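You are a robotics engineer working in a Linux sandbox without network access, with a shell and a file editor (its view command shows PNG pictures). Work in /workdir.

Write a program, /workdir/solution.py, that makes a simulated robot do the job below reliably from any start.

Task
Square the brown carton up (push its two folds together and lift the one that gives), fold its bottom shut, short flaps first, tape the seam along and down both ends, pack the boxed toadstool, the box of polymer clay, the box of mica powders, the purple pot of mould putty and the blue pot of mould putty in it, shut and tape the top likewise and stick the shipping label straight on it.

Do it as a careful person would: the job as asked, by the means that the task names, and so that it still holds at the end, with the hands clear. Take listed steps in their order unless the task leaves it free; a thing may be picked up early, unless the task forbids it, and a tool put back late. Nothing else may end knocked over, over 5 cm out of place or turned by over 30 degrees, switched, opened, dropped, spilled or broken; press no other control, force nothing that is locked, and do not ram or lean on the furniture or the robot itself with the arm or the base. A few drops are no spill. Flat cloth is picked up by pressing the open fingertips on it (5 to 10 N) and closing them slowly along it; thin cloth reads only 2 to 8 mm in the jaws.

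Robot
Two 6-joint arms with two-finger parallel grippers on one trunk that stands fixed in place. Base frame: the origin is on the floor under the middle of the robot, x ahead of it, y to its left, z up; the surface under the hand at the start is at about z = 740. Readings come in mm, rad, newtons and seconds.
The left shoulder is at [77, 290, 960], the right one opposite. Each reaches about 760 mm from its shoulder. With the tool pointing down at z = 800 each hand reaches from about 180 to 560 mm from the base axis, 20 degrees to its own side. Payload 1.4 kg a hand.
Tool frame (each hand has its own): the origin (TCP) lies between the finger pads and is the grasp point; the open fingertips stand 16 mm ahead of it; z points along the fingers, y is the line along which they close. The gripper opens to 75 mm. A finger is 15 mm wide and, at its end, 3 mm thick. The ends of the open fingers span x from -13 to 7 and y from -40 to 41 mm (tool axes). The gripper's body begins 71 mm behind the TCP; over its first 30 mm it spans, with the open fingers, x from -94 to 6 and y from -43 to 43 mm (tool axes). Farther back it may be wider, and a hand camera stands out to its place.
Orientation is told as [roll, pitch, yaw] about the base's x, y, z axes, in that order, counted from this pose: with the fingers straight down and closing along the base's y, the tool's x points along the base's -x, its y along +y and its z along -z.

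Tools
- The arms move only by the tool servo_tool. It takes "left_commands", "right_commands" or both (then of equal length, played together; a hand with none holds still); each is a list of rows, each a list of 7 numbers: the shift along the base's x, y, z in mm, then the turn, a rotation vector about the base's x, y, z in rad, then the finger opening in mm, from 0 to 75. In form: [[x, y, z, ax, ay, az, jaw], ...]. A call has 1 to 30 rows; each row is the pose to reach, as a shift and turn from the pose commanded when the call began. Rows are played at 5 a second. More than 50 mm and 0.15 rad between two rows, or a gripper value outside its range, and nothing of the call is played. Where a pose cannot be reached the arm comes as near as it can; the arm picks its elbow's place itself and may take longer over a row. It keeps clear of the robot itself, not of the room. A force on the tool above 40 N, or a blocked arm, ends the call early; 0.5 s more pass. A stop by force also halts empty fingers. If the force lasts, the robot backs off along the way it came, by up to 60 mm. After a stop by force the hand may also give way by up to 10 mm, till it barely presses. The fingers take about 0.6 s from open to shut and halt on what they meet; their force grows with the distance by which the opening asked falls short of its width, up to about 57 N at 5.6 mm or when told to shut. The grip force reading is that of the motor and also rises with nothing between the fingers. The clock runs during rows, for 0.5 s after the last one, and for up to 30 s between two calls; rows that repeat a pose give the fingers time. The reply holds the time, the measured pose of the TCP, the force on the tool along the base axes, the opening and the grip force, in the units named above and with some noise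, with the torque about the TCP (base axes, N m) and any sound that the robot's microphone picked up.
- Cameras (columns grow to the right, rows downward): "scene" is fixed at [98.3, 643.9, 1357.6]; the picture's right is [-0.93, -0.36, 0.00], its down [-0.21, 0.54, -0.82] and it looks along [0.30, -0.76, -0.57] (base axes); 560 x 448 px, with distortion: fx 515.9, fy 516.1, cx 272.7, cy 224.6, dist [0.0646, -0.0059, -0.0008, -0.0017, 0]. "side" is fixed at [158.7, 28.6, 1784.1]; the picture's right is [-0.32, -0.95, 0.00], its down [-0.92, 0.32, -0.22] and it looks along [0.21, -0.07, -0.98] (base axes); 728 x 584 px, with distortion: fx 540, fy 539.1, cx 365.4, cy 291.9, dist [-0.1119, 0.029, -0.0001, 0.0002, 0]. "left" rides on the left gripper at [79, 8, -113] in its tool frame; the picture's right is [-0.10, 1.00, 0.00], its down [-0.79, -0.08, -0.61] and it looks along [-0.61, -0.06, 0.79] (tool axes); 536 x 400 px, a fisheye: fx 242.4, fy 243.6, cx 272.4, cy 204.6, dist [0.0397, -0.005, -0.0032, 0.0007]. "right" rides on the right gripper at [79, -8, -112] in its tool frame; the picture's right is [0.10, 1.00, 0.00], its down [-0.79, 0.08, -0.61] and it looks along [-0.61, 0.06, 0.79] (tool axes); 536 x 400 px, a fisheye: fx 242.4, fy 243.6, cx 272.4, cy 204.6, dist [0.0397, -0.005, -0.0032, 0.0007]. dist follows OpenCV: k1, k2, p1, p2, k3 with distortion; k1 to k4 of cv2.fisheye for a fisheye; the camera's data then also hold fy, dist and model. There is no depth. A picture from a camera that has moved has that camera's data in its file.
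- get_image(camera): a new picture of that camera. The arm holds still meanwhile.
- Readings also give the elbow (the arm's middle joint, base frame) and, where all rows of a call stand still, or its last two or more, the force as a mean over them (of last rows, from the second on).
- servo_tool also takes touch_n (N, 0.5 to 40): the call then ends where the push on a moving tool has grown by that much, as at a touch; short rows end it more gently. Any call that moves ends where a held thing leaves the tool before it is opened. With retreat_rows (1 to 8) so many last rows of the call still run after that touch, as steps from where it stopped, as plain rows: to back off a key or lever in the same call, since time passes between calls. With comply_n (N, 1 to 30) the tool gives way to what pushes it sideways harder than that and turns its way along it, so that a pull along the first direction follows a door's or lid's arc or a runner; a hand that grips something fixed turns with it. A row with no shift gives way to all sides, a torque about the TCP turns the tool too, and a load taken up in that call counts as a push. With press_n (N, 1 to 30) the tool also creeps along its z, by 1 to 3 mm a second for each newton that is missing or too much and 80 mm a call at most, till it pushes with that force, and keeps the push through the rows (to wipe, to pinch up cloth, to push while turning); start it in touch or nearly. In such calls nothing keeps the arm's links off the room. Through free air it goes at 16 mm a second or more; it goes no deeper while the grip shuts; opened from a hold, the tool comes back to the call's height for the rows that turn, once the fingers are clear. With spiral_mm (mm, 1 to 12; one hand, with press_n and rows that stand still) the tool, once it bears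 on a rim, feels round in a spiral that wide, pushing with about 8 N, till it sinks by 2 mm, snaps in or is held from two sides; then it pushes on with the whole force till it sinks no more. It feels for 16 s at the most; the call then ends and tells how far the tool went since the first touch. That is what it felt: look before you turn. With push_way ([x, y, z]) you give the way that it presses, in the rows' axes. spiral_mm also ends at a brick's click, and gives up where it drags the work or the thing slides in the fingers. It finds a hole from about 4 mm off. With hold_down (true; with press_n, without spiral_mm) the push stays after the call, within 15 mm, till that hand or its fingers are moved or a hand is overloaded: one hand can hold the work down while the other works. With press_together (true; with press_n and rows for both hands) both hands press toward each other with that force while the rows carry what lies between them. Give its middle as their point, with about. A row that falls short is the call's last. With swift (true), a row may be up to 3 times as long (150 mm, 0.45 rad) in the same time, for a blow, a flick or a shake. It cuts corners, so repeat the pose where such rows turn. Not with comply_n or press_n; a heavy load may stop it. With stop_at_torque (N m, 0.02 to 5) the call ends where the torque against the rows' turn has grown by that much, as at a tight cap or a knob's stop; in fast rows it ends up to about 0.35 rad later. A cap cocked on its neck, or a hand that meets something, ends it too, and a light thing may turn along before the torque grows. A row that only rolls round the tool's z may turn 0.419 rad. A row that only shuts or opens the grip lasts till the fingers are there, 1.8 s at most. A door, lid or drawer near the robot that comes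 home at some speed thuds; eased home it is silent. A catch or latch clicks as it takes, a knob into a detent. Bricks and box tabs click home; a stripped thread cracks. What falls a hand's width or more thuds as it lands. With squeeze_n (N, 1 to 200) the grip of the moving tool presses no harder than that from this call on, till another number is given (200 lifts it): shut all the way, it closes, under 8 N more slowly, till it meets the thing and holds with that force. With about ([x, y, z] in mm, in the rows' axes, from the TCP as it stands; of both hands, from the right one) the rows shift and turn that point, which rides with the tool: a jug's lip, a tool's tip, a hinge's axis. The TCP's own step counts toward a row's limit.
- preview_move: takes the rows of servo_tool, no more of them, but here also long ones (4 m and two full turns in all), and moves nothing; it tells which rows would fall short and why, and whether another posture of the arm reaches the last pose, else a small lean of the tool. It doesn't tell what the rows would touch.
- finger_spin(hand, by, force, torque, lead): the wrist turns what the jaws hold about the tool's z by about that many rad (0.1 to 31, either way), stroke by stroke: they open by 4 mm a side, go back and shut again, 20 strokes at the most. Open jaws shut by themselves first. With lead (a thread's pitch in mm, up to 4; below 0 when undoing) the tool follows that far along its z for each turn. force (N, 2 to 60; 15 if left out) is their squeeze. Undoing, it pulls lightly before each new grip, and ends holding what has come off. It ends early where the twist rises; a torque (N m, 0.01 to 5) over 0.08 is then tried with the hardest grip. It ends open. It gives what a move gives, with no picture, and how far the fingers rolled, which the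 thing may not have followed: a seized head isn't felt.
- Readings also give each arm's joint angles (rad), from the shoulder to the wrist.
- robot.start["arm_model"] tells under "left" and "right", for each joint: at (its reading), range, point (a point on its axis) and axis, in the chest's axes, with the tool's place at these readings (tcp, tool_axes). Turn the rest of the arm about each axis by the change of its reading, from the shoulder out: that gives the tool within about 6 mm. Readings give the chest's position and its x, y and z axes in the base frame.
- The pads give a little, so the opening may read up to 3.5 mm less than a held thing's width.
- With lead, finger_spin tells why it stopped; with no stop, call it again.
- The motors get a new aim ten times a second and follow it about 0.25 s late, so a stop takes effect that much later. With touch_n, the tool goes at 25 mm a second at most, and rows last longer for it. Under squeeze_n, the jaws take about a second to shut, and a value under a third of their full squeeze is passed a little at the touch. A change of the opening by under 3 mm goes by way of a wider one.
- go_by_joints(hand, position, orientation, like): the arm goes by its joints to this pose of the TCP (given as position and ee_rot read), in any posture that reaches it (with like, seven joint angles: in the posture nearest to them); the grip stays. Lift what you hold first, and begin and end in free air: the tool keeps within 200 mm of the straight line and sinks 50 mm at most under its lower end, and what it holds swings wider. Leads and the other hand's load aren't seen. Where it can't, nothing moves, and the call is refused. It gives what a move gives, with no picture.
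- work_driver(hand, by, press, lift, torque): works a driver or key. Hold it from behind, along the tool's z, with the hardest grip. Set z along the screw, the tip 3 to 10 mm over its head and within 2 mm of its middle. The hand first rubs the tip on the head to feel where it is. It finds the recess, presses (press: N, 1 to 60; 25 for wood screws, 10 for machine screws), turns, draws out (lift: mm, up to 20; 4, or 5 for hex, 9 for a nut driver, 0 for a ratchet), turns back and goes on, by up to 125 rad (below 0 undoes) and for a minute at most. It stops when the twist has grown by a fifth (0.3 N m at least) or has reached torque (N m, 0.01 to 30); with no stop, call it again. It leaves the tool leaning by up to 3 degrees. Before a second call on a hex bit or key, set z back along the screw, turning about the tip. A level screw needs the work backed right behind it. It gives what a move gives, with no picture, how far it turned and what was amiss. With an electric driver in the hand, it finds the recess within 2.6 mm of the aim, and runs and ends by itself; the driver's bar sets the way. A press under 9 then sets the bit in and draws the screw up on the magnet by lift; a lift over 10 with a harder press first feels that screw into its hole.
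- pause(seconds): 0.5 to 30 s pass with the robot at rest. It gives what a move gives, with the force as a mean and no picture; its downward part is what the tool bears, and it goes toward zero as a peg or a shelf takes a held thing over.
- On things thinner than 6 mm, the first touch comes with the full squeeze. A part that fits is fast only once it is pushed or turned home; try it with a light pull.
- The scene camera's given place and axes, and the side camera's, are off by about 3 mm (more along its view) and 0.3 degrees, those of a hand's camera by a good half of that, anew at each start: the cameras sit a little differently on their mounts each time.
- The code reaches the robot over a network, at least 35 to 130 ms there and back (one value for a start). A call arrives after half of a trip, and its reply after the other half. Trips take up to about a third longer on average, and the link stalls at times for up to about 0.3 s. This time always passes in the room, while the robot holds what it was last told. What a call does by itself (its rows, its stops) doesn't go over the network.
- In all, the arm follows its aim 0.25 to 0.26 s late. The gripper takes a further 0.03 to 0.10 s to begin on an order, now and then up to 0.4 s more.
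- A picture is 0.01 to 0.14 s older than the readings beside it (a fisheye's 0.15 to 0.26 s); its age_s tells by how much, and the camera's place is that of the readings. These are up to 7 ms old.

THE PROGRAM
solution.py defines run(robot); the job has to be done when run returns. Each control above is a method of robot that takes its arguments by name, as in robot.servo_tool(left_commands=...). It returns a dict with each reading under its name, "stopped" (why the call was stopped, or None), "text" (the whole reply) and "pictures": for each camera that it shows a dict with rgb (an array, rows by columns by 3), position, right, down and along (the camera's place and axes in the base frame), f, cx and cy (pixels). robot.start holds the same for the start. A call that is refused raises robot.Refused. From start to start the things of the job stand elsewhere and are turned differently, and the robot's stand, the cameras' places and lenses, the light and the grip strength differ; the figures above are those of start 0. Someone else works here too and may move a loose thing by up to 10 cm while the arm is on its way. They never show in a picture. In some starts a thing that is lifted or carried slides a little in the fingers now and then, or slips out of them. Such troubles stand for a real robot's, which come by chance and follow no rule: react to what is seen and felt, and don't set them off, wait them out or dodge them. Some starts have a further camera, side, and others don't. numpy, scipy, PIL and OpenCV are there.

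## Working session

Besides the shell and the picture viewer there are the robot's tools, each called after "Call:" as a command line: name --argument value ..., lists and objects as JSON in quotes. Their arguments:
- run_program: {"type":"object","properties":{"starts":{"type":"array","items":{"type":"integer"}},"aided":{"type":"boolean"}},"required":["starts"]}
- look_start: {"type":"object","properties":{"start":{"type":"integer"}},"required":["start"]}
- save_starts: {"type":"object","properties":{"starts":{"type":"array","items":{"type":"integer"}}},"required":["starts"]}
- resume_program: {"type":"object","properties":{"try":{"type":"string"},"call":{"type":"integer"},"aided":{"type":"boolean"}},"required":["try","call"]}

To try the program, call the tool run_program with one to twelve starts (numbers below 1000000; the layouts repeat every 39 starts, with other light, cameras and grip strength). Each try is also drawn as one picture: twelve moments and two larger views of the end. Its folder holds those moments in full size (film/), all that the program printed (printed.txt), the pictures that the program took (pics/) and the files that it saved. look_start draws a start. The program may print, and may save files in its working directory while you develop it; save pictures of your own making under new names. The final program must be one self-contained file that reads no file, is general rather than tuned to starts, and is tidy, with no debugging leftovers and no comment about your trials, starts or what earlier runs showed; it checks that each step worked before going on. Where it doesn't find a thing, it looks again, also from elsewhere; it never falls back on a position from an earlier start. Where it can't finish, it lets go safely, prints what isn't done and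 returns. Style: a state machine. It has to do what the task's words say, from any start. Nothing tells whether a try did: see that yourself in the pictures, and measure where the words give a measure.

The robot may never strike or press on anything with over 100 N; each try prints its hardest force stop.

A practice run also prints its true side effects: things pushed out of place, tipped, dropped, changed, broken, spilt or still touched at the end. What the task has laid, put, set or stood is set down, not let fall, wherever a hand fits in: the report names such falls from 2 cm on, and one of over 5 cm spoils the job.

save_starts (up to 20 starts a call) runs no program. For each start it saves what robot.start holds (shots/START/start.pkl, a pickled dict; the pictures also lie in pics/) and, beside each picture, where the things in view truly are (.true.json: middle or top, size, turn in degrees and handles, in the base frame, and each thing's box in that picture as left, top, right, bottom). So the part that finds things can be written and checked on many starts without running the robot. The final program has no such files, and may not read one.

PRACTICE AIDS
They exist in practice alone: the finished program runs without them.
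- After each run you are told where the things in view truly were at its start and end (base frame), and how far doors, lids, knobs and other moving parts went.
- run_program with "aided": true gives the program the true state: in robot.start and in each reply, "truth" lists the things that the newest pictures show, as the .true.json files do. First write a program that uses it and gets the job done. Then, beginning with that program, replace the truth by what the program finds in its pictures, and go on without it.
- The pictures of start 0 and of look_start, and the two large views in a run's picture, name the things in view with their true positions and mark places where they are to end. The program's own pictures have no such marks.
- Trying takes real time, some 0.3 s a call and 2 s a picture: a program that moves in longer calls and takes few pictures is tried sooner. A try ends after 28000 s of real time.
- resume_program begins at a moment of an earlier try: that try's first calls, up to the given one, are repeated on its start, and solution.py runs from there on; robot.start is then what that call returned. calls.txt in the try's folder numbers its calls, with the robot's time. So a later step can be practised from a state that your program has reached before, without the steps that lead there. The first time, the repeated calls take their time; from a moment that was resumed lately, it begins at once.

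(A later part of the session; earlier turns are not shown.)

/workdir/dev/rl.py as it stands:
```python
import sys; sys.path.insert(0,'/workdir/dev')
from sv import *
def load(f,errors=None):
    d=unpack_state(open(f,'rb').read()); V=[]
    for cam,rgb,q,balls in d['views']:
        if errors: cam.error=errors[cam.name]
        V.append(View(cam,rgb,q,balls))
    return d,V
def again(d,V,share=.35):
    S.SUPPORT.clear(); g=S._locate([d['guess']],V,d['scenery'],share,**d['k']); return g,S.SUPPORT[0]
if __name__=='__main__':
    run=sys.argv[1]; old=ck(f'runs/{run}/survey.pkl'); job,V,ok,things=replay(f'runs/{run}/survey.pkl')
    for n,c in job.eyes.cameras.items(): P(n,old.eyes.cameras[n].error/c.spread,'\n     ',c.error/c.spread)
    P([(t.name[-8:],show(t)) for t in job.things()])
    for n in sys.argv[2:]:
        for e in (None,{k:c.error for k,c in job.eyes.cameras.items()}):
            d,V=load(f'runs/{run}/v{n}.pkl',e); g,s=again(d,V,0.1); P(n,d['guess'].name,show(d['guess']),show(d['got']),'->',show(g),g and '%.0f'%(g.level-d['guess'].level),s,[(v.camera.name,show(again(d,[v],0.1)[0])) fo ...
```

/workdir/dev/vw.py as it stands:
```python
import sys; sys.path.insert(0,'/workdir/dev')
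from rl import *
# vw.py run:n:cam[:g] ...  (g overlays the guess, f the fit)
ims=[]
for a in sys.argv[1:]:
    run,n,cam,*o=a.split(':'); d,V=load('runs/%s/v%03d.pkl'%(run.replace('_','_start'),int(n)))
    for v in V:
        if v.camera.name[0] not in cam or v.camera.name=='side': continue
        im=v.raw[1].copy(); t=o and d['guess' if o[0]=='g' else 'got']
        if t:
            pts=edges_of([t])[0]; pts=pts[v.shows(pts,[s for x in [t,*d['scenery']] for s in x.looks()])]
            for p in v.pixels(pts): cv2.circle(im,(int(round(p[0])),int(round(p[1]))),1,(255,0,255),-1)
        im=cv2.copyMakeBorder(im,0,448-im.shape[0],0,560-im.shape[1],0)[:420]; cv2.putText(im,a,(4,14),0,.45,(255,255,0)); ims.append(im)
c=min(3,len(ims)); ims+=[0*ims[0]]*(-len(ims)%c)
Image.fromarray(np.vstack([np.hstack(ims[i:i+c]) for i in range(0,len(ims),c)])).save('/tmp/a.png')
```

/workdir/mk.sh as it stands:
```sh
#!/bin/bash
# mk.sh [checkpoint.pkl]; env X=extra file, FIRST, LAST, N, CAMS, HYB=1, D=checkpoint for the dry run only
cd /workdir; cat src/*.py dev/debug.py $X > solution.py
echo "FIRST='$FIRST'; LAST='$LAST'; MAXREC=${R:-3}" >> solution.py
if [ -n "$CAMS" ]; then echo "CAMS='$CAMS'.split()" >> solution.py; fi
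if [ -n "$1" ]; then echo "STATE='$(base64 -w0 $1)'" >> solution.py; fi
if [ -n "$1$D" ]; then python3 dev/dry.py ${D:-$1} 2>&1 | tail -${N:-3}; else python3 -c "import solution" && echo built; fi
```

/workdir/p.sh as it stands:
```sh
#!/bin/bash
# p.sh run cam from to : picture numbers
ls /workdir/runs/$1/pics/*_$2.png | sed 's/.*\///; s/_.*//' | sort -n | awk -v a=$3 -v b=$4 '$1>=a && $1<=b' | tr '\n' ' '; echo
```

```bash
cd /workdir && cat lg.sh; for r in 78 91; do echo == $r; grep -n -E "label" runs/091_start$r/log.txt | cut -c1-220 | head -14; done; ls runs/091_start91/*.pkl | tr '\n' ' ' | cut -c1-300; cat dev/debug.py | head -120
```

```text
#!/bin/bash
# lg.sh run_start fromCK toCK
sed -n "/^CK $2 /,/^CK $3 /p" /workdir/runs/$1/log.txt | sed -E 's/(bb|fb|lb|rb)=90 //g; s/ err \([-0-9,]*\)/&/; s/the commanded pose is now the measured one//' | cut -c1-${W:-230}
== 78
167:CK 719 take_label t=1338
169:  label -0.70 35 29 -1
171:take_label: stopped in row 8 (right hand): the force on the tool passed its limit at 40 N (the readings are from after the stop); the commanded pose is now the measured one
172:TROUBLE [('take_label', 2111), ('move', 494), ('play', 542)] stopped in r the force on the tool passed its limit at 40 N (the readings are from after the stop); the commanded pose is now the measured one
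178:CK 755 take_label t=1385
187:take_label: the label printer is not to be seen
188:TROUBLE [('take_label', 2095), ('find', 1474)] 
194:CK 793 take_label t=1420
203:take_label: the label printer is not to be seen
204:TROUBLE [('take_label', 2095), ('find', 1474)] 
210:CK 831 take_label t=1456
219:take_label: the label printer is not to be seen
220:TROUBLE [('take_label', 2095), ('find', 1474)] 
226:CK 869 take_label t=1492
== 91
203:CK 843 take_label t=1545
205:  label -0.76 70 21 -1
208:CK 860 lay_label t=1582
209:151 see_load label - guess - err NONE 8/69/12% 
210:lay_label: the label is not in the fingers
211:TROUBLE [('lay_label', 2125)] 
217:CK 885 take_label t=1607
226:take_label: the label printer is not to be seen
227:TROUBLE [('take_label', 2095), ('find', 1474)] 
233:CK 929 take_label t=1659
242:take_label: the label printer is not to be seen
243:TROUBLE [('take_label', 2095), ('find', 1474)] 
249:CK 973 take_label t=1712
258:take_label: the label printer is not to be seen
runs/091_start91/ck_1017.pkl runs/091_start91/ck_1041.pkl runs/091_start91/ck_1061.pkl runs/091_start91/ck_1085.pkl runs/091_start91/ck_1105.pkl runs/091_start91/ck_1129.pkl runs/091_start91/ck_1149.pkl runs/091_start91/ck_1173.pkl runs/091_start91/ck_1193.pkl runs/091_start91/ck_1217.pkl runs/091_s
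import pickle, time, sys, base64, zlib, io
np.set_printoptions(precision=1,suppress=True,linewidth=200)
TRUTH={}; HEARD=[]; JOB=[None]; COUNT=[0]; DRY=False; CAMS=('scene',); SUPPORT=[]; SCORES={}; HYBRID=False; FRESH={}; LINES=[]
_print=print
def print(*a):
    if DRY: return _print(*a)
    with open('log.txt','a') as f: _print(*a,file=f)
def note(rig,reply,rows):
    if max(r[2] for r in rows)>.9: HEARD.append('strain %.2f'%max(r[2] for r in rows)); DRY and print(HEARD.pop(),sys._getframe(3).f_code.co_name,sys._getframe(3).f_lineno)
    HEARD.extend(l[7:] if l.startswith('heard') else l[:12]+l[-130:] for l in reply['text'].split('\n') if l.startswith(('heard','right hand','left hand','stopped')))
LIM=False
def rated(arm,score,R,points,turns,jaw,blocks,touched):
    if score<.3 and LIM:
        P=np.reshape(points,(-1,3))
        for p,M in zip(P,np.broadcast_to(turns@R,(len(P),3,3))): print('   z',M[:,2],'slack %.2f'%arm.slack(arm.angles(p,M)),len(blocks)); limits(arm,p,M,jaw,blocks+list(touched))
    if score<.3: print('  tight',sys._getframe(2).f_code.co_name,sys._getframe(2).f_lineno,arm.side,'%.2f'%score)
def upd(r):
    seen={}
    for t in r.get('truth',[]):
        n=t['name'].replace('brown carton ','')
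        if n in seen and 'pot' in n: n+='2'
        seen[n]=t
    for n in ('right wall','back wall'):
        if n in seen and 'left wall' not in seen: seen['left wall']={'now':seen[n]['now'] if n[0]=='r' else 180-seen[n]['now']}
    for n,t in seen.items():
        if n.startswith(('box','pot','leaflet','label printer')) and 'centre' in t and t['centre'][2]<900:
            W=TRUTH.setdefault('where',{}).setdefault(n.rstrip('2'),[]); d=min([norm(vec(*t['centre'])-w) for w in W],default=0)
            if not W or d>3: W.append(vec(*t['centre']))
            if 3<d<70: HEARD.append('MOVED %s %d'%(n.split()[-1],d))
    TRUTH.update(seen); FRESH.update(seen); return seen
def gauge(t):
    a,b=TRUTH.get('gauge',{'g':(t,t)})['g']; p=b.at((t.origin-a.origin)@a.axes)
    return replace(t,x=p[0],y=p[1],heading=t.heading+b.heading-a.heading)
def truly(guess,T=FRESH):
    if DRY: return guess
    if isinstance(guess,Gun) and 'red tape gun' in T and guess.level==TABLE:
        g=T['red tape gun']; p=vec(*g['centre'])+turn(Z,g['yaw'])@vec(37,9,0); return gauge(Gun(p[0],p[1],g['yaw']))
    if isinstance(guess,Printer) and 'shipping label' in T:
        l=T['shipping label']; return gauge(Printer(*l['centre'][:2],l['yaw']+90))
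    if isinstance(guess,Label) and 'shipping label' in T:
        l=T['shipping label']; return gauge(Label(*l['centre'][:2],l['yaw']+90,l['centre'][2]))
    if isinstance(guess,Flat) and 'brown carton' in T:
        c=T['brown carton']; m=vec(*c['centre'])-turn(Z,c['yaw']+180)@X*75; return gauge(Flat(m[0],m[1],(c['yaw']+180)%360))
    if isinstance(guess,Carton) and 'brown carton' in TRUTH:
        T=TRUTH; c=T['brown carton']; k=replace(guess,x=0,y=0,heading=(c['yaw']+180)%360,corner=T['left wall']['now'])
        if abs(c['tilt']-min(k.roll,360-k.roll))>10: return None
        m=vec(*c['centre'])+76.5*k.across*(-1 if k.roll>=180 else 1)
        end=' top flap' if k.roll>=180 else ' bottom flap'; names=('left','right')+(('front','back') if k.roll>=180 else ('back','front'))
        return gauge(replace(k,x=m[0],y=m[1],**{s:T.get(n+end,{'now':0})['now'] for s,n in zip(SIDES,names)}))
    if isinstance(guess,Item):
        c=[gauge(replace(guess,x=t['centre'][0],y=t['centre'][1],heading=guess.heading if guess.round else t['yaw'],level=t['centre'][2]-t['size'][2]/2)) for n,t in T.items() if 'size' in t and n.rstrip('2') in guess.name]
        return min(c,key=lambda t:norm(t.origin-guess.origin)) if c else None
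def delta(a,b):
    if not(a and b): return '-'
    v=[a.x-b.x,a.y-b.y,(a.heading-b.heading+90)%180-90]+([getattr(a,k)-getattr(b,k) for k in('corner',*SIDES)] if isinstance(a,Carton) and isinstance(b,Carton) else [a.level-b.level])
    return '('+','.join('%d'%round(x) for x in v)+')'
def show(k):
    return '%s%d(%d,%d,%d)c%d[%d,%d,%d,%d]'%('r',*np.round([k.roll,k.x,k.y,k.heading,k.corner,k.left,k.right,k.far,k.near])) if isinstance(k,Carton) else '(%d,%d,%d)'%(k.x,k.y,k.heading) if k else '-'
def heard():
    s='+'.join(HEARD).replace(', ',''); HEARD.clear(); return '' if DRY else s
def surveyed(job,views,support):
    open('survey.pkl','wb').write(pack_state((job,[v.raw for v in views],TRUTH),1))
    TRUTH.pop('gauge',0); t=truly(job.carton,TRUTH)
    if t: TRUTH['gauge']={'g':(t,job.carton)}
    print('survey',show(job.carton),delta(job.carton,t),'%.2f'%(support[:,0]/support[:,1].clip(1)).min(),*[delta(k,truly(k,TRUTH)) for k in job.things()[1:]],heard()); print('  ',*LINES); LINES.clear()
_View=View.__init__
def _init(s,camera,rgb,q,balls): _View(s,camera,rgb,q,balls); s.raw=(camera,rgb,q,balls)
View.__init__=_init
_look=Eyes.look
RENDER=False
def look(s,*a,**k): FRESH.clear(); return [] if DRY and not RENDER else _look(s,*a,**k)
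Eyes.look=look
_locate=locate
def locate(guesses,views,scenery=(),share=.5,**k):
    thing=guesses[0]
    if DRY and not RENDER: return thing
    if len(views)>8:
        SUPPORT.clear(); got=_locate(guesses,views,scenery,share,**k); LINES.append(SUPPORT[0]); return got
    t=truly(thing) if not k else None; SUPPORT.clear()
    got=_locate(guesses,views,scenery,share,**k)
    if got and not k and type(got)!=type(thing) or isinstance(got,Carton) and got.roll!=thing.roll: t=truly(got)
    open(f'v{COUNT[0]:03d}.pkl','wb').write(pack_state(dict(guess=thing,truth=t,got=got,k=k,scenery=scenery,views=[v.raw for v in views]),1))
    f=sys._getframe(1)
    while f.f_code.co_name in('see','<genexpr>','<listcomp>'): f=f.f_back
    print(COUNT[0],f.f_code.co_name,thing.name.split()[-1 if 'pot' not in thing.name else 0],show(t or got),'guess',delta(thing,t or got),'err',delta(got,t) if got else 'NONE',*SUPPORT,heard()); COUNT[0]+=1
    return got
def snap(job,tag,cams=None,save=False):
    if DRY: return {}
    FRESH.clear()
    for c in (cams or CAMS) if "where" in TRUTH else ():
        r=job.rig.robot.get_image(camera=c)
        cv2.imwrite(f's{COUNT[0]:03d}_{tag.rstrip("0123456789,-")}_{c}.png',r['pictures'][c]['rgb'][...,::-1])
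    seen=FRESH; c=seen.get('brown carton')
    print(COUNT[0],tag,' '.join('%s=%.0f'%(''.join(w[0] for w in n.split()[:2]),t['now']) for n,t in sorted(seen.items()) if abs(t.get('now',0))>2.5 and n not in('back wall','right wall')), ('(%d,%d,%d|%d,%d)'%(*c['centre'],c['yaw']+180,c['tilt'])) if c else '', *['%s(%d,%d,%d)w%.0f'%(a.side[0],*np.round(a.pose()[0]-a.p),a.width) for a in job.rig.arms],heard())
    COUNT[0]+=1
    return seen
class Counted:
    def __init__(s,robot,n,first):
        s._r=robot; s.n=n; s.start={**first,**robot.start}; s.Refused=robot.Refused; s.time=0
    def __getattr__(s,k):
        f=getattr(s._r,k)
        def g(*a,**kw):
            r=f(*a,**kw); s.n+=1; s.time=r.get('time',s.time)
            if k=='get_image': upd(r)
            return r
        return g
def pack_state(o,level=6):
    class P(pickle.Pickler):
        def persistent_id(s,x):
            if isinstance(x,Counted): return 'robot'
            if isinstance(x,type) and x.__module__==Job.__module__: return x.__name__
    b=io.BytesIO(); P(b).dump(o); return zlib.compress(b.getvalue(),level)
def unpack_state(data,robot=None):
    class U(pickle.Unpickler):
        def persistent_load(s,k): return robot if k=='robot' else globals()[k]
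    return U(io.BytesIO(zlib.decompress(data))).load()
def checkpoint(job,name):
    n=job.rig.robot.n; print('CK',n,name,'t=%d'%job.rig.robot.time)
    if not DRY: open(f'ck_{n}.pkl','wb').write(pack_state((job,name,n,TRUTH,COUNT[0])))
def begin(robot):
```

```bash
cd /workdir && cat src/20_arm.py
```

```text
# ---------------------------------------------------------------- the arms

TIP, PAD = vec(-3, 0, 16), vec(-3, 0, 4)
FULL_SQUEEZE = 200
# The hand as balls (x, y, z, radius) in the tool frame; a finger's y counts from its inner face.
FINGER = np.array([(-8, 2, 14, 2), (2, 2, 14, 2), (0, 3, 0, 4), (-1, 5, -15, 5), (-4, 8, -32, 8), (-8, 12, -54, 12),
                   (-20, 3, 1, 4), (-33, 4, -13, 5), (-46, 6, -28, 7), (-62, 10, -44, 10), (-83, 12, -57, 12),
                   (-18, 6, -20, 7), (-25, 10, -40, 10), (-45, 12, -55, 12)], float)
PALM = np.array([(x, y, -76, 12) for x in (-83, -58, -32, -6) for y in (-30, 30)]
                + [(-83, 0, -76, 12), (-6, 0, -76, 12), (-88, 0, -97, 12), (-45, 0, -105, 29), (-45, 0, -140, 29),
                   (-44, 0, -170, 29), (84, 8, -119, 16)] + [(x, 3 + x / 14, -121, 7) for x in range(-6, 66, 11)], float)
# What a hand carries: the thing as it lay, the point and the tool's axes of the grip in the thing's frame, and in the
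# tool frame its mass (kg), where that acts, and its shape as balls.
Load = namedtuple("Load", "thing point axes mass middle balls", defaults=(None, None, None, 0.0, TIP, np.zeros((0, 4))))


class Arm:
    """One soft arm: its calibration, its shape, and the pose that it was last sent to."""
    FRICTION = vec(4, 10, 9, 7, 8, 7) / 1000
    STIFFNESS = vec(80, 80, 80, 10, 10, 10)
    FLEX = vec(0, 0.9, 0.9, 4.6, 4, 4) / 1000
    PLAY = vec(2.5, 0.6, 0.3, 0.3, 1.3, 1) / 1000
    idle = astray = False
    berth = 0

    def __init__(self, start, side):
        self.side = side
        self.chain = self.nominal = Chain(start, side)
        self.sign, self.base = self.chain.sign, self.chain.base
        self.aside = vec(310, 470 * self.sign, 1080), turn(Z, 35 * self.sign) @ turn(Y, -40) @ DOWN
        self.offset, self.way = np.zeros(6), np.zeros(6)
        self.load, self.point = Load(), TIP
        self.read(start)
        self.jaw, self.sent = self.width, self.read_pose
        self.rest_where_it_is()

    def read(self, reply):
        s = self.side
        self.q = np.array(reply[s + "_joint angles"])[Chain.JOINTS]
        self.read_pose = (np.array(reply[s + "_position"]),
                          Rotation.from_euler("xyz", reply[s + "_ee_rot"]).as_matrix() @ DOWN)
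        self.force = np.array(reply[s + "_contact_force"])
        self.width = reply[s + "_grip_width"]

    def rest_where_it_is(self):
        self.push = NO_PUSH
        self.aim = self.true_angles()
        self.p, self.R = self.pose()

    def calibrate(self, error):
        """Takes over the offsets of the six joints and the errors of the base."""
        self.aim = self.aim + error[:6] - self.offset
        self.offset, self.chain = error[:6], self.nominal.moved(error[6:])
        self.p, self.R = self.pose(self.aim)

    def torques(self, q, push):
        """Joint torques (N m) from the arm's own weight, and from its load and from what it pushes on."""
        p, R, o, axes = self.chain.forward(q)
        middles = np.array([(o[1] + o[2]) / 2, (o[2] + o[3]) / 2, (o[3] + o[4]) / 2, o[5], p + R @ vec(-44, 0, -100),
                            p + R @ self.load.middle, p + R @ self.point])
        forces = np.vstack([np.outer([1.3, 1.0, 0.45, 0.4, 0.6, self.load.mass], -9.8 * Z), -push])
        each = (np.cross(middles[:, None] - o, forces[:, None]) * axes).sum(-1) / 1000
        return np.tril(each[:5], 1).sum(0), each[5:].sum(0)

    def true_angles(self):
        return self.q + self.offset + self.FLEX * sum(self.torques(self.q, self.push)) - self.PLAY * self.way

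    def pose(self, q=None):
        """Where the steered point truly is, and the tool's axes."""
        p, R = self.chain.forward(self.true_angles() if q is None else q)[:2]
        return p + R @ self.point, R

    def lag(self):
        return self.p - self.pose()[0]

    def steer(self, point):
        """Make this point of the tool frame the one that waypoints refer to."""
        self.p, self.point = self.p + self.R @ (point - self.point), point

    def steer_upper_tip(self, R, jaw):
        """Steers the fingertip that is foremost when the hand leans out to its own side."""
        self.steer(vec(5 if R[2, 0] < -0.02 else -3, -self.sign * (jaw / 2 + 3), 16))

    def carry(self, thing, point, axes):
        """From now on a thing is in the hand; the steered point and the tool's axes are given in the thing's frame."""
        balls = np.column_stack([self.point + (thing.balls[:, :3] - point) @ axes, thing.balls[:, 3]])
        self.load = Load(thing, point, axes, thing.mass, self.point + (thing.balance - point) @ axes, balls)

    def held(self):
        """The thing in the hand, as it hangs there."""
        p, R = self.pose()
        posture = R @ self.load.axes.T
        x, y, level = p - posture @ self.load.point
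        return replace(self.load.thing, x=x, y=y, heading=0, level=level, posture=posture)

    def angles(self, p, R):
        return self.chain.inverse(p - R @ self.point, R)

    def slack(self, q):
        return self.chain.slack(q - self.offset)

    def eased(self, p, R):
        """The tool's axes, tilted no more than it takes to reach a place."""
        return NUDGES[np.minimum(self.slack(self.angles(p, NUDGES @ R)), 0).argmax()] @ R

    def shortfall(self, p, R):
        """About how far the arm truly stays short of a pose; nearly stretched, it loses the reach that calibration added."""
        return max(0, self.chain.base[0] - self.base[0]) * np.clip(3.5 * (0.7 - self.angles(p, R)[..., 2]), 0, 1)

    def strain(self, q, push):
        """How far a push bends the arm; from 1 on, the robot takes it for blocked at the end of a call."""
        p, R = self.chain.forward(np.array([q, q - self.torques(q, push)[1] / self.STIFFNESS]))[:2]
        return max(norm(p[0] - p[1]) / 100, norm(rotvec(R[0] @ R[1].T)) / 0.3)

    def command(self, q, push):
        """The pose to send so that the arm truly comes to these angles and pushes there with that force."""
        self.way = np.clip(self.way + (q - self.aim) / 0.004, -1, 1)
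        self.aim = q
        own, outer = self.torques(q, push)
        q = q - self.offset - self.FLEX * (own + outer) + (self.FRICTION + self.PLAY) * self.way - outer / self.STIFFNESS
        return self.nominal.forward(np.clip(q, self.chain.low - 0.02, self.chain.high + 0.02))[:2]

    def hand_balls(self, jaw):
        finger = FINGER + vec(0, jaw / 2, 0, 0)
        return np.vstack([finger, finger * vec(1, -1, 1, 1), PALM * vec(1, self.sign, 1, 1), self.load.balls])

    def balls(self, q=None, jaw=None):
        """Centres and radii of balls that fill the hand, its load and the arm."""
        p, R, o, axes = self.chain.forward(self.aim if q is None else q)
        hand = self.hand_balls(self.width if jaw is None else jaw)
        shoulder, elbow, pitch, wrist = np.moveaxis(o[..., 1:5, :], -2, 0)
        side = self.sign * axes[..., 4, :]
        crank = elbow + 0.24 * np.cross(pitch - elbow, axes[..., 2, :])
        limb = ([(wrist + 62 * side, 39), ((wrist + pitch) / 2 + 35 * side, 38), (pitch, 42), (elbow, 72)]
                + [(crank + t * (pitch - crank), 60 - 28 * t) for t in (0, 0.2, 0.4, 0.6, 0.8)]
                + [(shoulder + t * (elbow - shoulder), 56) for t in (0.55, 0.78)])
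        centres = np.concatenate([p[..., None, :] + hand[:, :3] @ np.swapaxes(R, -1, -2),
                                  np.stack([c for c, _ in limb], -2)], -2)
        return centres, np.r_[hand[:, 3], [r for _, r in limb]]

    def swept(self, poses):
        """The balls of several poses together."""
        return all_of(self.balls(self.angles(p, R)) for p, R in poses)

    def room_wanted(self):
        """The gap that each ball should keep: little at the fingertips, whose place is best known."""
        hand = self.hand_balls(0)
        return np.r_[np.clip(0.15 * norm(hand[:, :3] - self.point), 3, 16), np.full(11, 22)]

    def rate(self, points, axes, jaw, blocks, touched=(), others=None):
        """Rates strokes, given as points (T, 3) or (N, T, 3) and tool axes (N, T, 3, 3): 1 is roomy, 0 just possible.

        The balls at the steered point may meet the touched blocks. others are the other arm's balls."""
        q = self.angles(points, axes)
        score = self.slack(q).min(-1) / 0.25
        able = np.flatnonzero(score > 0)
        score[score <= 0] -= 100
        if len(able):
            centres, radii = self.balls(q[able], jaw)
            wanted = self.room_wanted()
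            gap = gaps(centres, radii, blocks)
            far = wanted > 3
            gap[..., far] = np.minimum(gap[..., far], gaps(centres[..., far, :], radii[far], touched))
            if others is not None:
                gap = np.minimum(gap, gaps_between(centres, radii, *others) - np.maximum(wanted, 12) - self.berth * far)
            score[able] = np.minimum(score[able], (gap / wanted).min((-1, -2)))
        return np.minimum(score, 0.9 + 0.1 * score)

    def route(self, goal, jaw, blocks, others):
        """Joint angles to pass on the way to a goal so that the arm keeps clear and holds no load far out; or None."""
        start, steps = self.aim, np.linspace(0, 1, 9)[:, None]
        weights = vec(450, 450, 400, 260, 200, 120)

        def gap(q):
            centres, radii = self.balls(q, jaw)
            return np.minimum(gaps(centres, radii, blocks), gaps_between(centres, radii, *others) - 20 - self.berth)

        at_ends = gap(np.array([start, goal]))

        def cost(vias):
            nodes = np.concatenate([np.tile(start, (len(vias), 1, 1)), vias, np.tile(goal, (len(vias), 1, 1))], 1)
            legs = np.diff(nodes, axis=1)
            q = (nodes[:, :-1, None] + steps * legs[:, :, None]).reshape(len(vias), -1, 6)
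            wanted = np.minimum(at_ends[0] + 0.1 * norm((q - start) * weights)[..., None] - 2,
                                at_ends[1] + 0.1 * norm((q - goal) * weights)[..., None] - 2)
            p, R, joints, _ = self.chain.forward(q)
            wrist, lever = joints[..., 4, :] - self.base, p + R @ self.load.middle - joints[..., 3, :]
            overhead = np.maximum(np.maximum(150 - norm(wrist[..., :2]), wrist[..., 2] - 370), 0)
            burden = np.maximum(self.load.mass * norm(lever[..., :2]) - 88, 0) / 3
            lack = np.maximum((np.minimum(wanted, 28) - gap(q)).max(-1), burden)
            return norm(legs * weights).sum(-1) + 60 * lack.max(-1) + (10 * lack + 5 * overhead).sum(-1), lack.max(-1)

        best = np.array([(2 * start + goal) / 3, (start + 2 * goal) / 3])
        (least,), (lack,) = cost(best[None])
        ends = [self.pose(q) for q in (start, goal)]
        for attempt, spread in enumerate((110, 80, 50, 30, 20, 150, 60, 30, 15)):
            if lack < 1 or (attempt == 5 and lack < 12):
                break
            vias = best + RANDOM.normal(size=(50, 2, 6)) * spread / weights * (RANDOM.random((50, 2, 1)) < 0.8)
            if attempt == 0:
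                raised = [[self.angles(p + up * Z - back * R[:, 2], R) for p, R in ends]
                          for up in (0, 50, 100, 160, 230) for back in (0, 60, 130)]
                vias = np.concatenate([vias, raised])
            vias = np.clip(vias, self.chain.low + self.offset + vec(0, 0, 0.25, 0.1, 0.2, 0.1), self.chain.high + self.offset - 0.15)
            costs, lacks = cost(vias)
            k = costs.argmin()
            if costs[k] < least:
                best, least, lack = vias[k], costs[k], lacks[k]
        return [*best, goal] if lack < 24 else None


class Rig:
    """Both arms, moved together."""

    def __init__(self, robot):
        self.robot, self.heard, self.squeeze = robot, "", FULL_SQUEEZE
        self.left, self.right = self.arms = [Arm(robot.start, s) for s in ("left", "right")]

    def other(self, arm):
        return self.right if arm is self.left else self.left

    def take(self, reply):
        for arm in self.arms:
            arm.read(reply)
        self.heard += "".join(line for line in reply["text"].splitlines() if line.startswith("heard"))
        return reply

    def wait(self, seconds):
        self.take(self.robot.pause(seconds=seconds))

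    def move(self, paths, speed=100, spin=0.5):
        """Straight moves. paths maps arms to waypoints (place, axes, jaw, push); what is None or left out stays."""
        rows = {arm: [] for arm in paths}
        last = {arm: (arm.p, arm.R, arm.jaw, arm.push) for arm in paths}
        for i in range(max(map(len, paths.values()))):
            goals, count = {}, 1
            for arm, path in paths.items():
                given = tuple(path[min(i, len(path) - 1)]) + (None,) * 4
                goal = goals[arm] = [old if new is None else new for old, new in zip(last[arm], given)]
                goal[1] = arm.eased(*goal[:2])
                if i >= len(path) - 1:
                    goal[3] = goal[3] / max(1, arm.strain(arm.angles(*goal[:2]), goal[3]) / 0.85)
                count = max(count, math.ceil(5 * max(norm(goal[0] - last[arm][0]) / speed,
                                                     norm(rotvec(goal[1] @ last[arm][1].T)) / spin,
                                                     norm(goal[3] - last[arm][3]) / 6)))
            for arm, (p, R, jaw, push) in goals.items():
                p0, R0, jaw0, push0 = last[arm]
                for t in np.arange(1, count + 1) / count:
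                    q = arm.angles(p0 + t * (p - p0), rot(t * rotvec(R @ R0.T)) @ R0)
                    if arm.slack(q) < -0.08:
                        raise Trouble(f"the {arm.side} hand cannot reach {p.round()}")
                    rows[arm].append((q, jaw0 + t * (jaw - jaw0), push0 + t * (push - push0)))
            last = goals
        self.play(rows)

    def follow(self, arm, route, jaw, speed):
        """Takes an arm through a list of joint angles."""
        rows, q0, speed = [], arm.aim, speed / (1 + arm.load.mass)
        for q in route:
            count = math.ceil(5 * max(norm(arm.pose(q)[0] - arm.pose(q0)[0]) / speed, norm(q - q0) * 250 / speed, 0.1))
            rows += [(q0 + t * (q - q0), jaw if rows else arm.jaw, NO_PUSH) for t in np.arange(1, count + 1) / count]
            q0 = q
        self.play({arm: rows})

    def play(self, rows):
        """Plays rows (joint angles, jaw, push), cut into calls that the robot accepts."""
        arms = list(rows)
        queue = list(zip(*[[arm.command(q, push) + (arm.strain(q, push), jaw) for q, jaw, push in rows[arm]]
                           for arm in arms]))
        for arm in arms:
            q, arm.jaw, arm.push = rows[arm][-1]
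            (arm.p, arm.R), arm.idle = arm.pose(q), False
        fine, before = [], [arm.sent for arm in arms]
        while queue:
            steps = [(row[0] - p, rotvec(row[1] @ R.T)) for row, (p, R) in zip(queue[0], before)]
            if any(norm(shift) > 48 or norm(twist) > 0.14 for shift, twist in steps):
                queue.insert(0, [(p + shift / 2, rot(twist / 2) @ R, *row[2:])
                                 for (shift, twist), (p, R), row in zip(steps, before, queue[0])])
            else:
                fine.append(queue.pop(0))
                before = [row[:2] for row in fine[-1]]
        while fine:
            count = next((i for i, pair in enumerate(fine) if i == 30
                          or any(norm(rotvec(row[1] @ arm.sent[1].T)) > 1.2 for row, arm in zip(pair, arms))), len(fine))
            if count < len(fine):
                limit = 0.5 if any(arm.load.mass > 0.3 and not arm.push.any() for arm in arms) else 0.8
                count = next((i for i in range(count, 0, -1) if all(row[2] < limit for row in fine[i - 1])), count)
            batch, fine = fine[:count], fine[count:]
            reply = self.take(self.robot.servo_tool(squeeze_n=self.squeeze, **{
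                arm.side + "_commands": [np.r_[p - arm.sent[0], rotvec(R @ arm.sent[1].T), np.clip(jaw, 0, 75)].tolist()
                                         for p, R, _, jaw in column] for arm, column in zip(arms, zip(*batch))}))
            for arm, row in zip(arms, batch[-1]):
                arm.sent = row[:2]
            note(self, reply, batch[-1])  # DEBUG
            if reply["stopped"] or "out of reach" in reply["text"]:
                for arm in self.arms:
                    arm.sent, arm.astray = arm.read_pose, True
                    arm.rest_where_it_is()
                self.resync()
                if "would meet" in reply["text"]:
                    raise Crowded("an arm comes too near the robot itself")
                raise Trouble(reply["stopped"] or "a pose is out of reach")

    def resync(self):
        """After a call that fell short, makes the poses reached the commanded ones; in tight places that has to wait."""
        for arm in self.arms:
            if arm.astray:
                reply, pose = self.take(self.robot.pause(seconds=0.5)), arm.read_pose
                with suppress(self.robot.Refused):
                    self.take(self.robot.go_by_joints(hand=arm.side, **{
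                        name: list(reply[f"{arm.side}_{reading}"])
                        for name, reading in (("position", "position"), ("orientation", "ee_rot"), ("like", "joint angles"))}))
                    arm.sent, arm.astray = pose, False
                arm.rest_where_it_is()
```

```bash
cd /workdir && cat src/40_eyes.py; sed -n 120,200p dev/debug.py; cat dev/g1.py
```

```text
# ---------------------------------------------------------------- seeing

# Typical tints: the logarithms of red and of blue over green, in light that gives the table the first teal.
TINTS = {DARK: [(0, 0), (0.03, -0.07), (-0.08, 0.06)], TEAL: [(-0.2, -0.04), (-0.15, -0.05)],
         BROWN: [(0.13, -0.23), (0.18, -0.3), (0.26, -0.42)], ORANGE: [(0.35, -0.7), (0.4, -0.62), (0.48, -0.9)],
         YELLOW: [(0.19, -1), (0.13, -0.7), (0.08, -0.5)], RED: [(0.8, -0.15), (0.45, -0.08)],
         GREEN: [(-0.5, -0.45), (-0.3, -0.28)], BLUE: [(-0.55, 0.4), (-0.3, 0.27)], PURPLE: [(0.32, 0.55), (0.17, 0.3)]}
Matches = namedtuple("Matches", "index pixels normals due")


def sample(image, pixels, outside=0):
    """An image's values at pixels (rows, columns, 2)."""
    way = cv2.INTER_NEAREST if image.dtype == np.uint8 else cv2.INTER_LINEAR
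    return cv2.remap(image, pixels.astype(np.float32), None, way, borderValue=outside)


class Camera:
    """A camera's lens and mount. error corrects the mount (mm, rad) and, for a hand's camera, its arm."""

    def __init__(self, name, picture, arm=None):
        self.name, self.arm = name, arm
        self.f, self.centre = vec(picture["f"], picture.get("fy", picture["f"])), vec(picture["cx"], picture["cy"])
        self.dist = np.r_[picture.get("dist", []), np.zeros(5)][:5]
        self.fisheye = picture.get("model") == "fisheye"
        self.light = vec(0, 0, 4.6)
        p = vec(*picture["position"])
        R = Rotation.from_matrix(np.column_stack([picture[k] for k in ("right", "down", "along")])).as_matrix()
        if arm:
            tcp, axes = arm.read_pose
            self.mount = axes.T @ (p - tcp), axes.T @ R
            self.spread = np.repeat((1.5, 0.003, 0.025, 0.045, 8, 0.012), (3, 3, 3, 3, 3, 2))
            self.jitter = np.repeat((0.2, 0.0003, 0.001, 0.0015, 1e-6, 1e-6), (3, 3, 3, 3, 3, 2))
        else:
            self.mount = p, R
            self.spread, self.jitter = np.repeat((3, 0.005), 3), np.repeat((0.2, 0.0003), 3)
        self.error = np.zeros(len(self.spread))
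        self.shape = picture["rgb"].shape[1::-1]
        self.grid = self.rays(np.mgrid[1.5:self.shape[0]:4, 1.5:self.shape[1]:4].T)

    def place(self, q, error):
        """The camera's place and axes for joint angles without their offsets."""
        p, R = self.mount
        p, R = p + R @ error[:3], R @ rot(error[3:6])
        if self.arm:
            tcp, axes = self.arm.nominal.moved(error[12:]).forward(q + error[6:12])[:2]
            return tcp + axes @ p, axes @ R
        return p, R

    def pixels(self, points):
        """Where points of the camera's frame appear; far outside the picture for what the lens cannot see."""
        k, r = self.dist, norm(points[..., :2])[..., None] + 1e-9
        angle = np.arctan2(r, points[..., 2:])
        if self.fisheye:
            flat = points[..., :2] / r * angle * np.polyval(np.r_[k[3::-1], 1], angle ** 2)
        else:
            flat = points[..., :2] / r * np.tan(np.minimum(angle, 1))
            square = (flat ** 2).sum(-1, keepdims=True)
            flat = flat * (np.polyval((k[4], k[1], k[0], 1), square) + 2 * flat @ k[3:1:-1, None]) + square * k[3:1:-1]
        return np.where(angle < (1.4 if self.fisheye else 0.95), flat * self.f + self.centre, -1e4)

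    def rays(self, pixels):
        flat = ((pixels - self.centre) / self.f).reshape(-1, 1, 2)
        if self.fisheye:
            flat = cv2.fisheye.undistortPoints(flat, LEVEL, self.dist[:4])
        else:
            flat = cv2.undistortPoints(flat, LEVEL, self.dist)
        return unit(np.insert(flat.reshape(pixels.shape), 2, 1, -1))


class View:
    """One picture, sorted into colours, and the place that it was taken from."""

    def __init__(self, camera, rgb, q, balls):
        self.camera, self.q, self.slip = camera, q, np.zeros(len(camera.error))
        self.settle()
        self.rgb = cv2.GaussianBlur(np.float32(rgb), (0, 0), 0.8) + 8
        red, green, blue = np.moveaxis(np.log(self.rgb), -1, 0)
        tint = np.dstack([red - green, blue - green, (red + green + blue) / 3])
        table = tint[(norm(tint[..., :2] - camera.light[:2] - TINTS[TEAL][0]) < 0.1) & (tint[..., 2] > 3.9)]
        if len(table) > 3000:
            camera.light = np.median(table, 0) - (*TINTS[TEAL][0], 0)
        red, blue, bright = np.moveaxis(tint - np.float32(camera.light), -1, 0)
        self.warmth = red - blue
        self.colours = np.uint8(np.argmin([np.min([(red - r) ** 2 + (blue - b) ** 2 for r, b in tints], 0)
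                                           for tints in TINTS.values()], 0))
        self.colours[(self.colours == DARK) & (bright > -0.15)] = WHITE
        centres, radii = (balls[0] - self.p) @ self.R, balls[1] + 8
        apart = norm(centres) > radii + 25
        arms = (camera.grid @ centres[apart].T > np.sqrt(norm(centres[apart]) ** 2 - radii[apart] ** 2)).any(-1)
        arms, rim = (cv2.resize(np.uint8(mask), camera.shape) > 0 for mask in (arms, camera.grid[..., 2] < 0.5))
        arms = cv2.erode(np.uint8(arms & np.isin(self.colours, (DARK, WHITE))), np.ones((3, 3)))
        self.colours[rim | (cv2.dilate(arms, np.ones((7, 7))) > 0)] = UNSEEN

    def settle(self):
        self.p, self.R = self.camera.place(self.q, self.camera.error + self.slip)

    def pixels(self, points):
        return self.camera.pixels((points - self.p) @ self.R)

    def colours_at(self, points):
        return sample(self.colours, self.pixels(points.reshape(-1, *points.shape[-2:])), UNSEEN).reshape(points.shape[:-1])

    def sway(self):
        """How each of the camera's errors shifts and turns it."""
        error = self.camera.error + self.slip
        moved = [self.camera.place(self.q, error + step) for step in 1e-4 * np.eye(len(error))]
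        return 1e4 * np.array([np.r_[p - self.p, (R @ self.R.T)[(2, 0, 1), (1, 2, 0)]] for p, R in moved]).T

    def cast(self, rays, solids):
        """The colour that each ray should meet, and how far away."""
        depths = np.array([solid.entry(self.p, rays) for solid in solids] + [np.full(len(rays), 1e5)])
        return np.array([solid.colour for solid in solids] + [UNSEEN])[depths.argmin(0)], depths.min(0)

    def shows(self, points, solids):
        """Which points are in plain sight."""
        return (self.colours_at(points) != UNSEEN) & (self.cast(unit(points - self.p), solids)[1] > norm(points - self.p) - 1)

    def contrast(self, points, tangents):
        """From 0 to 1, how plainly the picture has an edge at each point in that direction."""
        pixels = self.pixels(points)
        along = unit(self.pixels(points + tangents) - pixels + 1e-9)[:, None]
        steps = np.linspace(-2, 2, 5)[:, None]
        patch = np.log([sample(self.rgb, pixels[:, None] + 2 * s * along + steps * along[..., ::-1] * (1, -1), 1).sum(-1)
                        for s in steps])
        return np.tanh(np.maximum(np.ptp(patch.mean(0), axis=1) - np.ptp(patch.mean(2), axis=0), 0) / 0.12)

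    def match(self, points, tangents, colours, solids, reach):
        """Finds the picture's edges within so many pixels of where points on the edges of solids should appear."""
        pixels = self.pixels(points)
        along = self.pixels(points + tangents) - pixels
        index = np.flatnonzero(self.shows(points, solids) & (norm(along) > 0.15))
        if not len(index):
            return Matches(index, pixels[index], pixels[index], 0)
        pixels, along, own = pixels[index], unit(along[index]), colours[index]
        normals = along[:, ::-1] * (1, -1)

        def expected(aside):
            return self.cast(self.camera.rays(pixels + aside * normals) @ self.R.T, solids)[0]

        back, front = expected(-0.3), expected(0.3)
        normals[front == own] *= -1
        outer = np.where(front == own, back, front)
        against_floor = (own == BROWN) & (expected(4) == UNSEEN) & (reach > 4)
        border = ((back == own) != (front == own)) & (expected(2) != own) & (expected(4) != own) & ~against_floor
        steps = np.arange(-reach - 4, reach + 5)
        line = pixels[:, None] + steps[:, None] * normals[:, None]
        seen = sample(self.colours, line, UNSEEN)
        profile = sum(sample(self.rgb, line + s * along[:, None]) for s in (-1.5, 0, 1.5)) / 3
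        slope = norm(np.gradient(profile, axis=1))[:, 3:-3]
        inside = (seen[:, :-6] == own[:, None]) | (seen[:, 1:-5] == own[:, None])
        beyond = seen[:, 6:]
        fits = inside & (beyond != own[:, None]) & (beyond != UNSEEN)
        worth = fits * np.sqrt(slope) * (1 + (beyond == outer[:, None])) / (1 + (steps[3:-3] / reach) ** 2 / 2)
        peak = (slope * (abs(steps[3:-3] - steps[3 + worth.argmax(1), None]) <= 2)).argmax(1)
        weights = slope * (abs(steps[3:-3] - steps[3 + peak, None]) <= 2)
        weights = np.maximum(weights - 0.5 * weights.max(1, keepdims=True), 1e-9)
        found = pixels + normals * (weights @ steps[3:-3] / weights.sum(1))[:, None]
        good = border & (worth.max(1) > 1.3) & (abs(steps[3 + peak]) <= reach)
        return Matches(index[good], found[good], normals[good], (border & (good | (outer != UNSEEN))).sum())


def search(thing, views, reach, turns, allowed=None):
    """The place within reach, and the turn, at which a thing's colours agree best with the pictures."""
    step, turned = 4.0, [replace(thing, heading=thing.heading + angle) for angle in turns]
    corners = np.concatenate([solid.corners() for solid in thing.bulk()]) - (thing.x, thing.y, 0)
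    size, (low, high) = int(norm(corners[:, :2]).max() / step) + 4, np.percentile(corners[:, 2], (0, 100))
    near, wide = (np.insert(step * np.mgrid[-n:n + 1, -n:n + 1].T + (thing.x, thing.y), 2, 0, -1)
                  for n in (size, size + int(reach / step)))
    scores = 0
    for level in np.linspace(high - 1, low + 1, min(4, 1 + int((high - low) / 20))):
        seen = np.array([view.colours_at(wide + level * Z) for view in views])
        for colour in {solid.colour for solid in thing.bulk()}:
            votes = np.full(UNSEEN + 1, -1, np.float32)
            votes[[DARK, WHITE, UNSEEN, colour]] = -0.2, -0.1, 0, 1
            evidence, masks = np.float32((votes[seen].sum(0) - 0.3) / ((seen != UNSEEN).sum(0) + 1)), []
            for pose in turned:
                own = np.float32(gaps(near + level * Z, 0, [solid for solid in pose.bulk() if solid.colour == colour]) < 3)
                masks.append(own - 0.5 * (cv2.dilate(own, np.ones((7, 7))) - cv2.dilate(own, np.ones((3, 3)))))
            scores = scores + np.array([cv2.matchTemplate(evidence, mask, cv2.TM_CCORR) for mask in masks])
    places = wide[size:-size, size:-size]
    if allowed:
        scores[:, ~allowed(places)] = -np.inf
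    k, i, j = np.unravel_index(scores.argmax(), scores.shape)
    return replace(turned[k], x=places[i, j, 0], y=places[i, j, 1])


def edges_of(things):
    solids = [solid for thing in things for solid in thing.looks()]
    edges = [solid.edges() for solid in solids]
    return *all_of(edges), np.repeat([solid.colour for solid in solids], [len(points) for points, _ in edges])


def fit(things, views, scenery=(), reaches=(10, 6, 3, 2), calibrate=False, **spreads):
    """Lays the edges of things on those in the pictures. spreads tell which fields may change, and by about how much.

    Gives the things, and for each picture how many edge points were found and how many should have been."""
    free = [(i, name, spread) for i in range(len(things))
            for name, spread in {"x": 30, "y": 30, "heading": 15, **spreads}.items()]
    cameras = list(dict.fromkeys(view.camera for view in views)) if calibrate else []
    scales = [vec(*[spread for *_, spread in free])] + [c.spread for c in cameras] + [view.camera.jitter for view in views]
    cuts = np.cumsum([0] + [len(scale) for scale in scales])
    columns = {owner: slice(a, b) for owner, a, b in zip([None, *cameras, *views], cuts, cuts[1:])}
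    values = np.concatenate([np.zeros(len(free))] + [c.error for c in cameras] + [view.slip for view in views])

    def changed(change):
        result = list(things)
        for (i, name, _), amount in zip(free, change):
            result[i] = replace(result[i], **{name: getattr(things[i], name) + amount})
        return result

    for reach in reaches:
        edges = edges_of(changed(values))
        solids = [solid for thing in (*changed(values), *scenery) for solid in thing.looks()] + [STAND]
        matches = [view.match(*edges, solids, reach) for view in views]
        motion = np.dstack([edges_of(changed(values[:len(free)] + step))[0] - edges[0] for step in 0.01 * np.eye(len(free))])
        rows, misses = [], []
        for view, (index, pixels, normals, _) in zip(views, matches):
            points, row = edges[0][index], np.zeros((len(index), len(values)))
            slopes = ((view.pixels(points + LEVEL[:, None]) - view.pixels(points)) * normals).sum(-1).T
            row[:, columns[None]] = 100 * np.einsum("ni,nik->nk", slopes, motion[index])
            row[:, columns[view]] = -np.hstack([slopes, np.cross(points - view.p, slopes)]) @ view.sway()
            if calibrate:
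                row[:, columns[view.camera]] = row[:, columns[view]]
            rows.append(row)
            misses.append(((pixels - view.pixels(points)) * normals).sum(-1))
        A, miss, prior, step = np.vstack(rows), np.concatenate(misses), np.concatenate(scales) ** -2.0, 0 * values
        for tolerance in np.geomspace(reach, 0.7, 6):
            weights = 0.3 / (1 + ((miss - A @ step) / tolerance) ** 2)
            step = np.linalg.solve(A.T * weights @ A + np.diag(prior), A.T @ (weights * miss) - prior * values)
        values = values + step
        for camera in cameras:
            camera.error = values[columns[camera]]
        for view in views:
            view.slip = values[columns[view]]
            view.settle()
    return changed(values), np.array([((abs(miss - row @ step) < 1.5).sum(), match.due)
                                      for miss, row, match in zip(misses, rows, matches)])


def flap_angle(carton, k, views):
    """The angle at which a flap's rim and face agree best with the pictures."""
    angles = np.arange(-70, 101, 2)
    flaps = [carton.flap(k, angle) for angle in angles]
    rim = [(0, s, 1) for s in np.linspace(-0.9, 0.9, 16)] + [(0, s, r) for s in (-1, 1) for r in np.linspace(-0.4, 0.8, 4)]
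    face = [(0, s, r) for s in np.linspace(-0.8, 0.8, 8) for r in (0.1, 0.5, 0.8)]
    outward = vec(1, 1, np.sign(carton.flap(k, 0).axes[:, 2] @ carton.up))
    rim, face = (np.concatenate([flap.centre + (part * outward * flap.half) @ flap.axes.T for flap in flaps]) for part in (rim, face))
    tangents = np.concatenate([np.repeat(flap.axes.T[1:], (16, 8), 0) for flap in flaps])
    others = carton.walls() + [carton.flap(j) for j in SIDES if j != k]
    score = -abs(angles - getattr(carton, k)) / 30
    for view in views:
        votes = ((view.contrast(rim, tangents) - 0.3) * view.shows(rim, others)
                 - ~np.isin(view.colours_at(face), (BROWN, ORANGE, YELLOW)) * view.shows(face, others) * 0.5)
        score = score + votes.reshape(len(angles), -1).sum(1)
    SCORES[k] = score  # DEBUG
    return float(angles[score.argmax()])


def tape_shows(carton, views):
    """Whether the carton's upper end is warmer in tint along its middle than to both sides."""
    top, t, n = carton.frame()
    excess = 0
    for end in (-t, t):
        rows = top + np.outer((68, 80, 92), end) + vec(-8, 8, -45, 45)[:, None, None] * n
        warmths = [sample(view.warmth, view.pixels(rows)) for view in views if (view.colours_at(rows) != UNSEEN).all()]
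        excess += max((np.median(warmth[:2].min(0) - warmth[2:].max(0)) for warmth in warmths), default=0)
    return excess > 0.3


def with_flaps_as_seen(carton, views, guess):
    """Freshly turned over or still bottom up, a carton has the same outline; the tape tells them apart."""
    if carton.roll in (LYING, ON_ITS_BACK):
        return carton.with_flap(FAR, flap_angle(carton, FAR, views))
    for angle, shut in ((90, carton.shut()), (0, replace(carton.shut(), roll=BOTTOM_UP))):
        if all(getattr(guess, k) == angle for k in SIDES) and (angle or guess.roll == UPRIGHT) and tape_shows(shut, views):
            return shut
    for k in (FAR, NEAR, LEFT, RIGHT):
        carton = carton.with_flap(k, flap_angle(carton, k, views))
    return carton


def locate(guesses, views, scenery=(), share=0.5, **spreads):
    """Of some guesses at a thing the one that the pictures bear out best, laid on them.

    None if they show less than that share of the edges of each."""
    best, least = None, 0
    for guess in guesses:
        thing = guess
        if isinstance(thing, Carton):
            for reaches in ((20, 12), (6, 4)):
                thing = with_flaps_as_seen(fit([thing], views, scenery, reaches, corner=8)[0][0], views, guess)
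            (thing,), support = fit([thing], views, scenery, (3, 2), corner=8)
        else:
            (thing,), support = fit([thing], views, scenery, **spreads)
        found, due = support.sum(0)
        inner = np.concatenate([0.8 * solid.edges()[0] + 0.2 * solid.centre for solid in thing.looks()])
        seen = np.array([view.colours_at(inner) for view in views])
        score = found - max(10, share * due) - 2 * due * (seen == TEAL).sum() / max((seen != UNSEEN).sum(), 1)
        SUPPORT.append('%d/%d/%d%%' % (found, due, 100 * (seen == TEAL).sum() / max((seen != UNSEEN).sum(), 1)))  # DEBUG
        if score > least:
            best, least = thing, score
    return best


class Eyes:
    """All cameras."""

    def __init__(self, rig):
        self.rig = rig
        self.cameras = {name: Camera(name, picture, getattr(rig, name, None))
                        for name, picture in rig.robot.start["pictures"].items()}

    def look(self, *arms, fixed=True):
        """New pictures from the cameras of these arms, and from the fixed ones."""
        self.rig.wait(0.5)
        balls = all_of(arm.balls(arm.true_angles()) for arm in self.rig.arms)
        return [View(camera, self.rig.robot.get_image(camera=name)["pictures"][name]["rgb"],
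                     camera.arm and camera.arm.true_angles() - camera.arm.offset, balls)
                for name, camera in self.cameras.items() if (camera.arm in arms if camera.arm else fixed)]

    def hidden(self, target, hands):
        """How far a hand at each of these places would reach into the fixed cameras' lines of sight."""
        return sum(np.maximum(190 - norm(np.cross(hands - target, unit(camera.mount[0] - target))), 0)
                   for camera in self.cameras.values() if not camera.arm)

    def vantages(self, arm, target, nearest, farthest):
        """For each of ANY_WAY a place of the hand from which its camera sees a point over the fingers, and the camera's."""
        p, R = self.cameras[arm.side].mount
        rays = unit(np.random.default_rng(0).uniform((-0.45, -0.55, 1), (0.45, -0.4, 1), (len(ANY_WAY), 3))) @ R.T
        eyes = target - np.linspace(nearest, farthest, len(rays))[:, None] * np.einsum("nij,nj->ni", ANY_WAY, rays)
        return eyes + ANY_WAY @ (arm.point - p), eyes


def begin(robot):
    robot=Counted(robot,0,{})
    if 'STATE' in globals():
        job,name,robot.n,T,COUNT[0]=unpack_state(base64.b64decode(STATE),robot); TRUTH.update(T)
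    else:
        upd(robot.start); job=Job(robot); name='survey'
    JOB[0]=job
    return job,name
def troubled(job,e):
    import traceback; print('TROUBLE',[(f.name,f.lineno) for f in traceback.extract_tb(e.__traceback__)[1:]],heard(),*LINES); LINES.clear(); snap(job,'trouble')
def stepped(job,state):
    name=state.__name__ if state else None
    if name!='inspect': checkpoint(job,name)
    if DRY==False and LAST and job.visits[name]>=job.visits0[name]+3 and name not in('inspect','pack','recover'): return None
    if name==LAST or name=='recover' and (DRY or job.visits['recover']>=MAXREC): return None
    return state
def run(robot):
    job,name=begin(robot); job.visits['recover']=0; job.visits0=Counter(job.visits)
    if (FIRST or name)!='survey': Job.survey=getattr(Job,FIRST or name)
    job.run()
def limits(arm,p,R,jaw,blocks,rise=(0,)):
    out=[]
    for h in rise:
        c,r=arm.balls(arm.angles(p+h*Z,R),jaw); w=arm.room_wanted(); hb=arm.hand_balls(jaw)
        for j,b in enumerate(blocks):
            g=b.distance(c)-r; i=(g/w).argmin(); out.append((round(g[i]/w[i],2),round(g[i],1),h,b.colour,j,hb[i].round().tolist() if i<len(hb) else i-len(hb)))
    print('   limits',*[str(o).replace('np.float64','') for o in sorted(out,key=lambda o:o[0])[:3]])
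Rig.squeeze=200
VERB=False
def flap_log(job,arm,bent,k,angle,force):
    d=arm.pose()[0]-bent.on_flap(k,0,0)[0]; i=-d@bent.side(k)[1]
    if not DRY: HEARD.append('%d:%d/%d/%.1f'%(angle,np.degrees(np.arctan2(i,d[2]))+6,np.hypot(i,d[2]),force))
Job.doubted={}
def presurvey(job,views):
    if not DRY: open('pre.pkl','wb').write(pack_state((job,[v.raw for v in views],TRUTH),1))
import os; os.environ['OMP_NUM_THREADS']=os.environ['OPENBLAS_NUM_THREADS']='1'
import sys; sys.path.insert(0,'/workdir')
import solution as S
from solution import *
S.DRY=True
def ck(f): return unpack_state(open(f,'rb').read())[0]
def name(a,i):
    hb=a.hand_balls(a.width); return hb[i].round().tolist() if i<len(hb) else 'limb%d'%(i-len(hb))
if __name__=='__main__':
  for f in sys.argv[1:]:
    j=ck(f); print(f,show(j.carton))
    for which in ('true','aim'):
        (c1,r1),(c2,r2)=[a.balls(a.true_angles() if which=='true' else a.aim) for a in j.rig.arms]
        d=norm(c1[:,None]-c2)-r1[:,None]-r2
        for k in np.argsort(d.ravel())[:3]:
            i,k=np.unravel_index(k,d.shape); print('  ',which,'%.0f'%d[i,k],name(j.left,i),name(j.right,k),c2[k])
        g=gaps(c2,r2,TRUNK[:3]); print('   trunk',g.min(),name(j.right,g.argmin()),'slack',j.right.slack(j.right.aim), np.degrees(j.right.true_angles()-j.right.aim), np.degrees(j.right.aim))
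```

```bash
cd /workdir && ./mk.sh && python3 dev/vw.py 091_91:151:slr:g && cp /tmp/a.png /tmp/b.png; ./p.sh 091_start78 scene 715 760; ./p.sh 091_start78 right 715 760;  ./p.sh 091_start91 right 843 885; ./p.sh 091_start91 scene 843 885
```

```text
built
724 750 758 
725 751 759 
845 870 879 
844 869 878 
```

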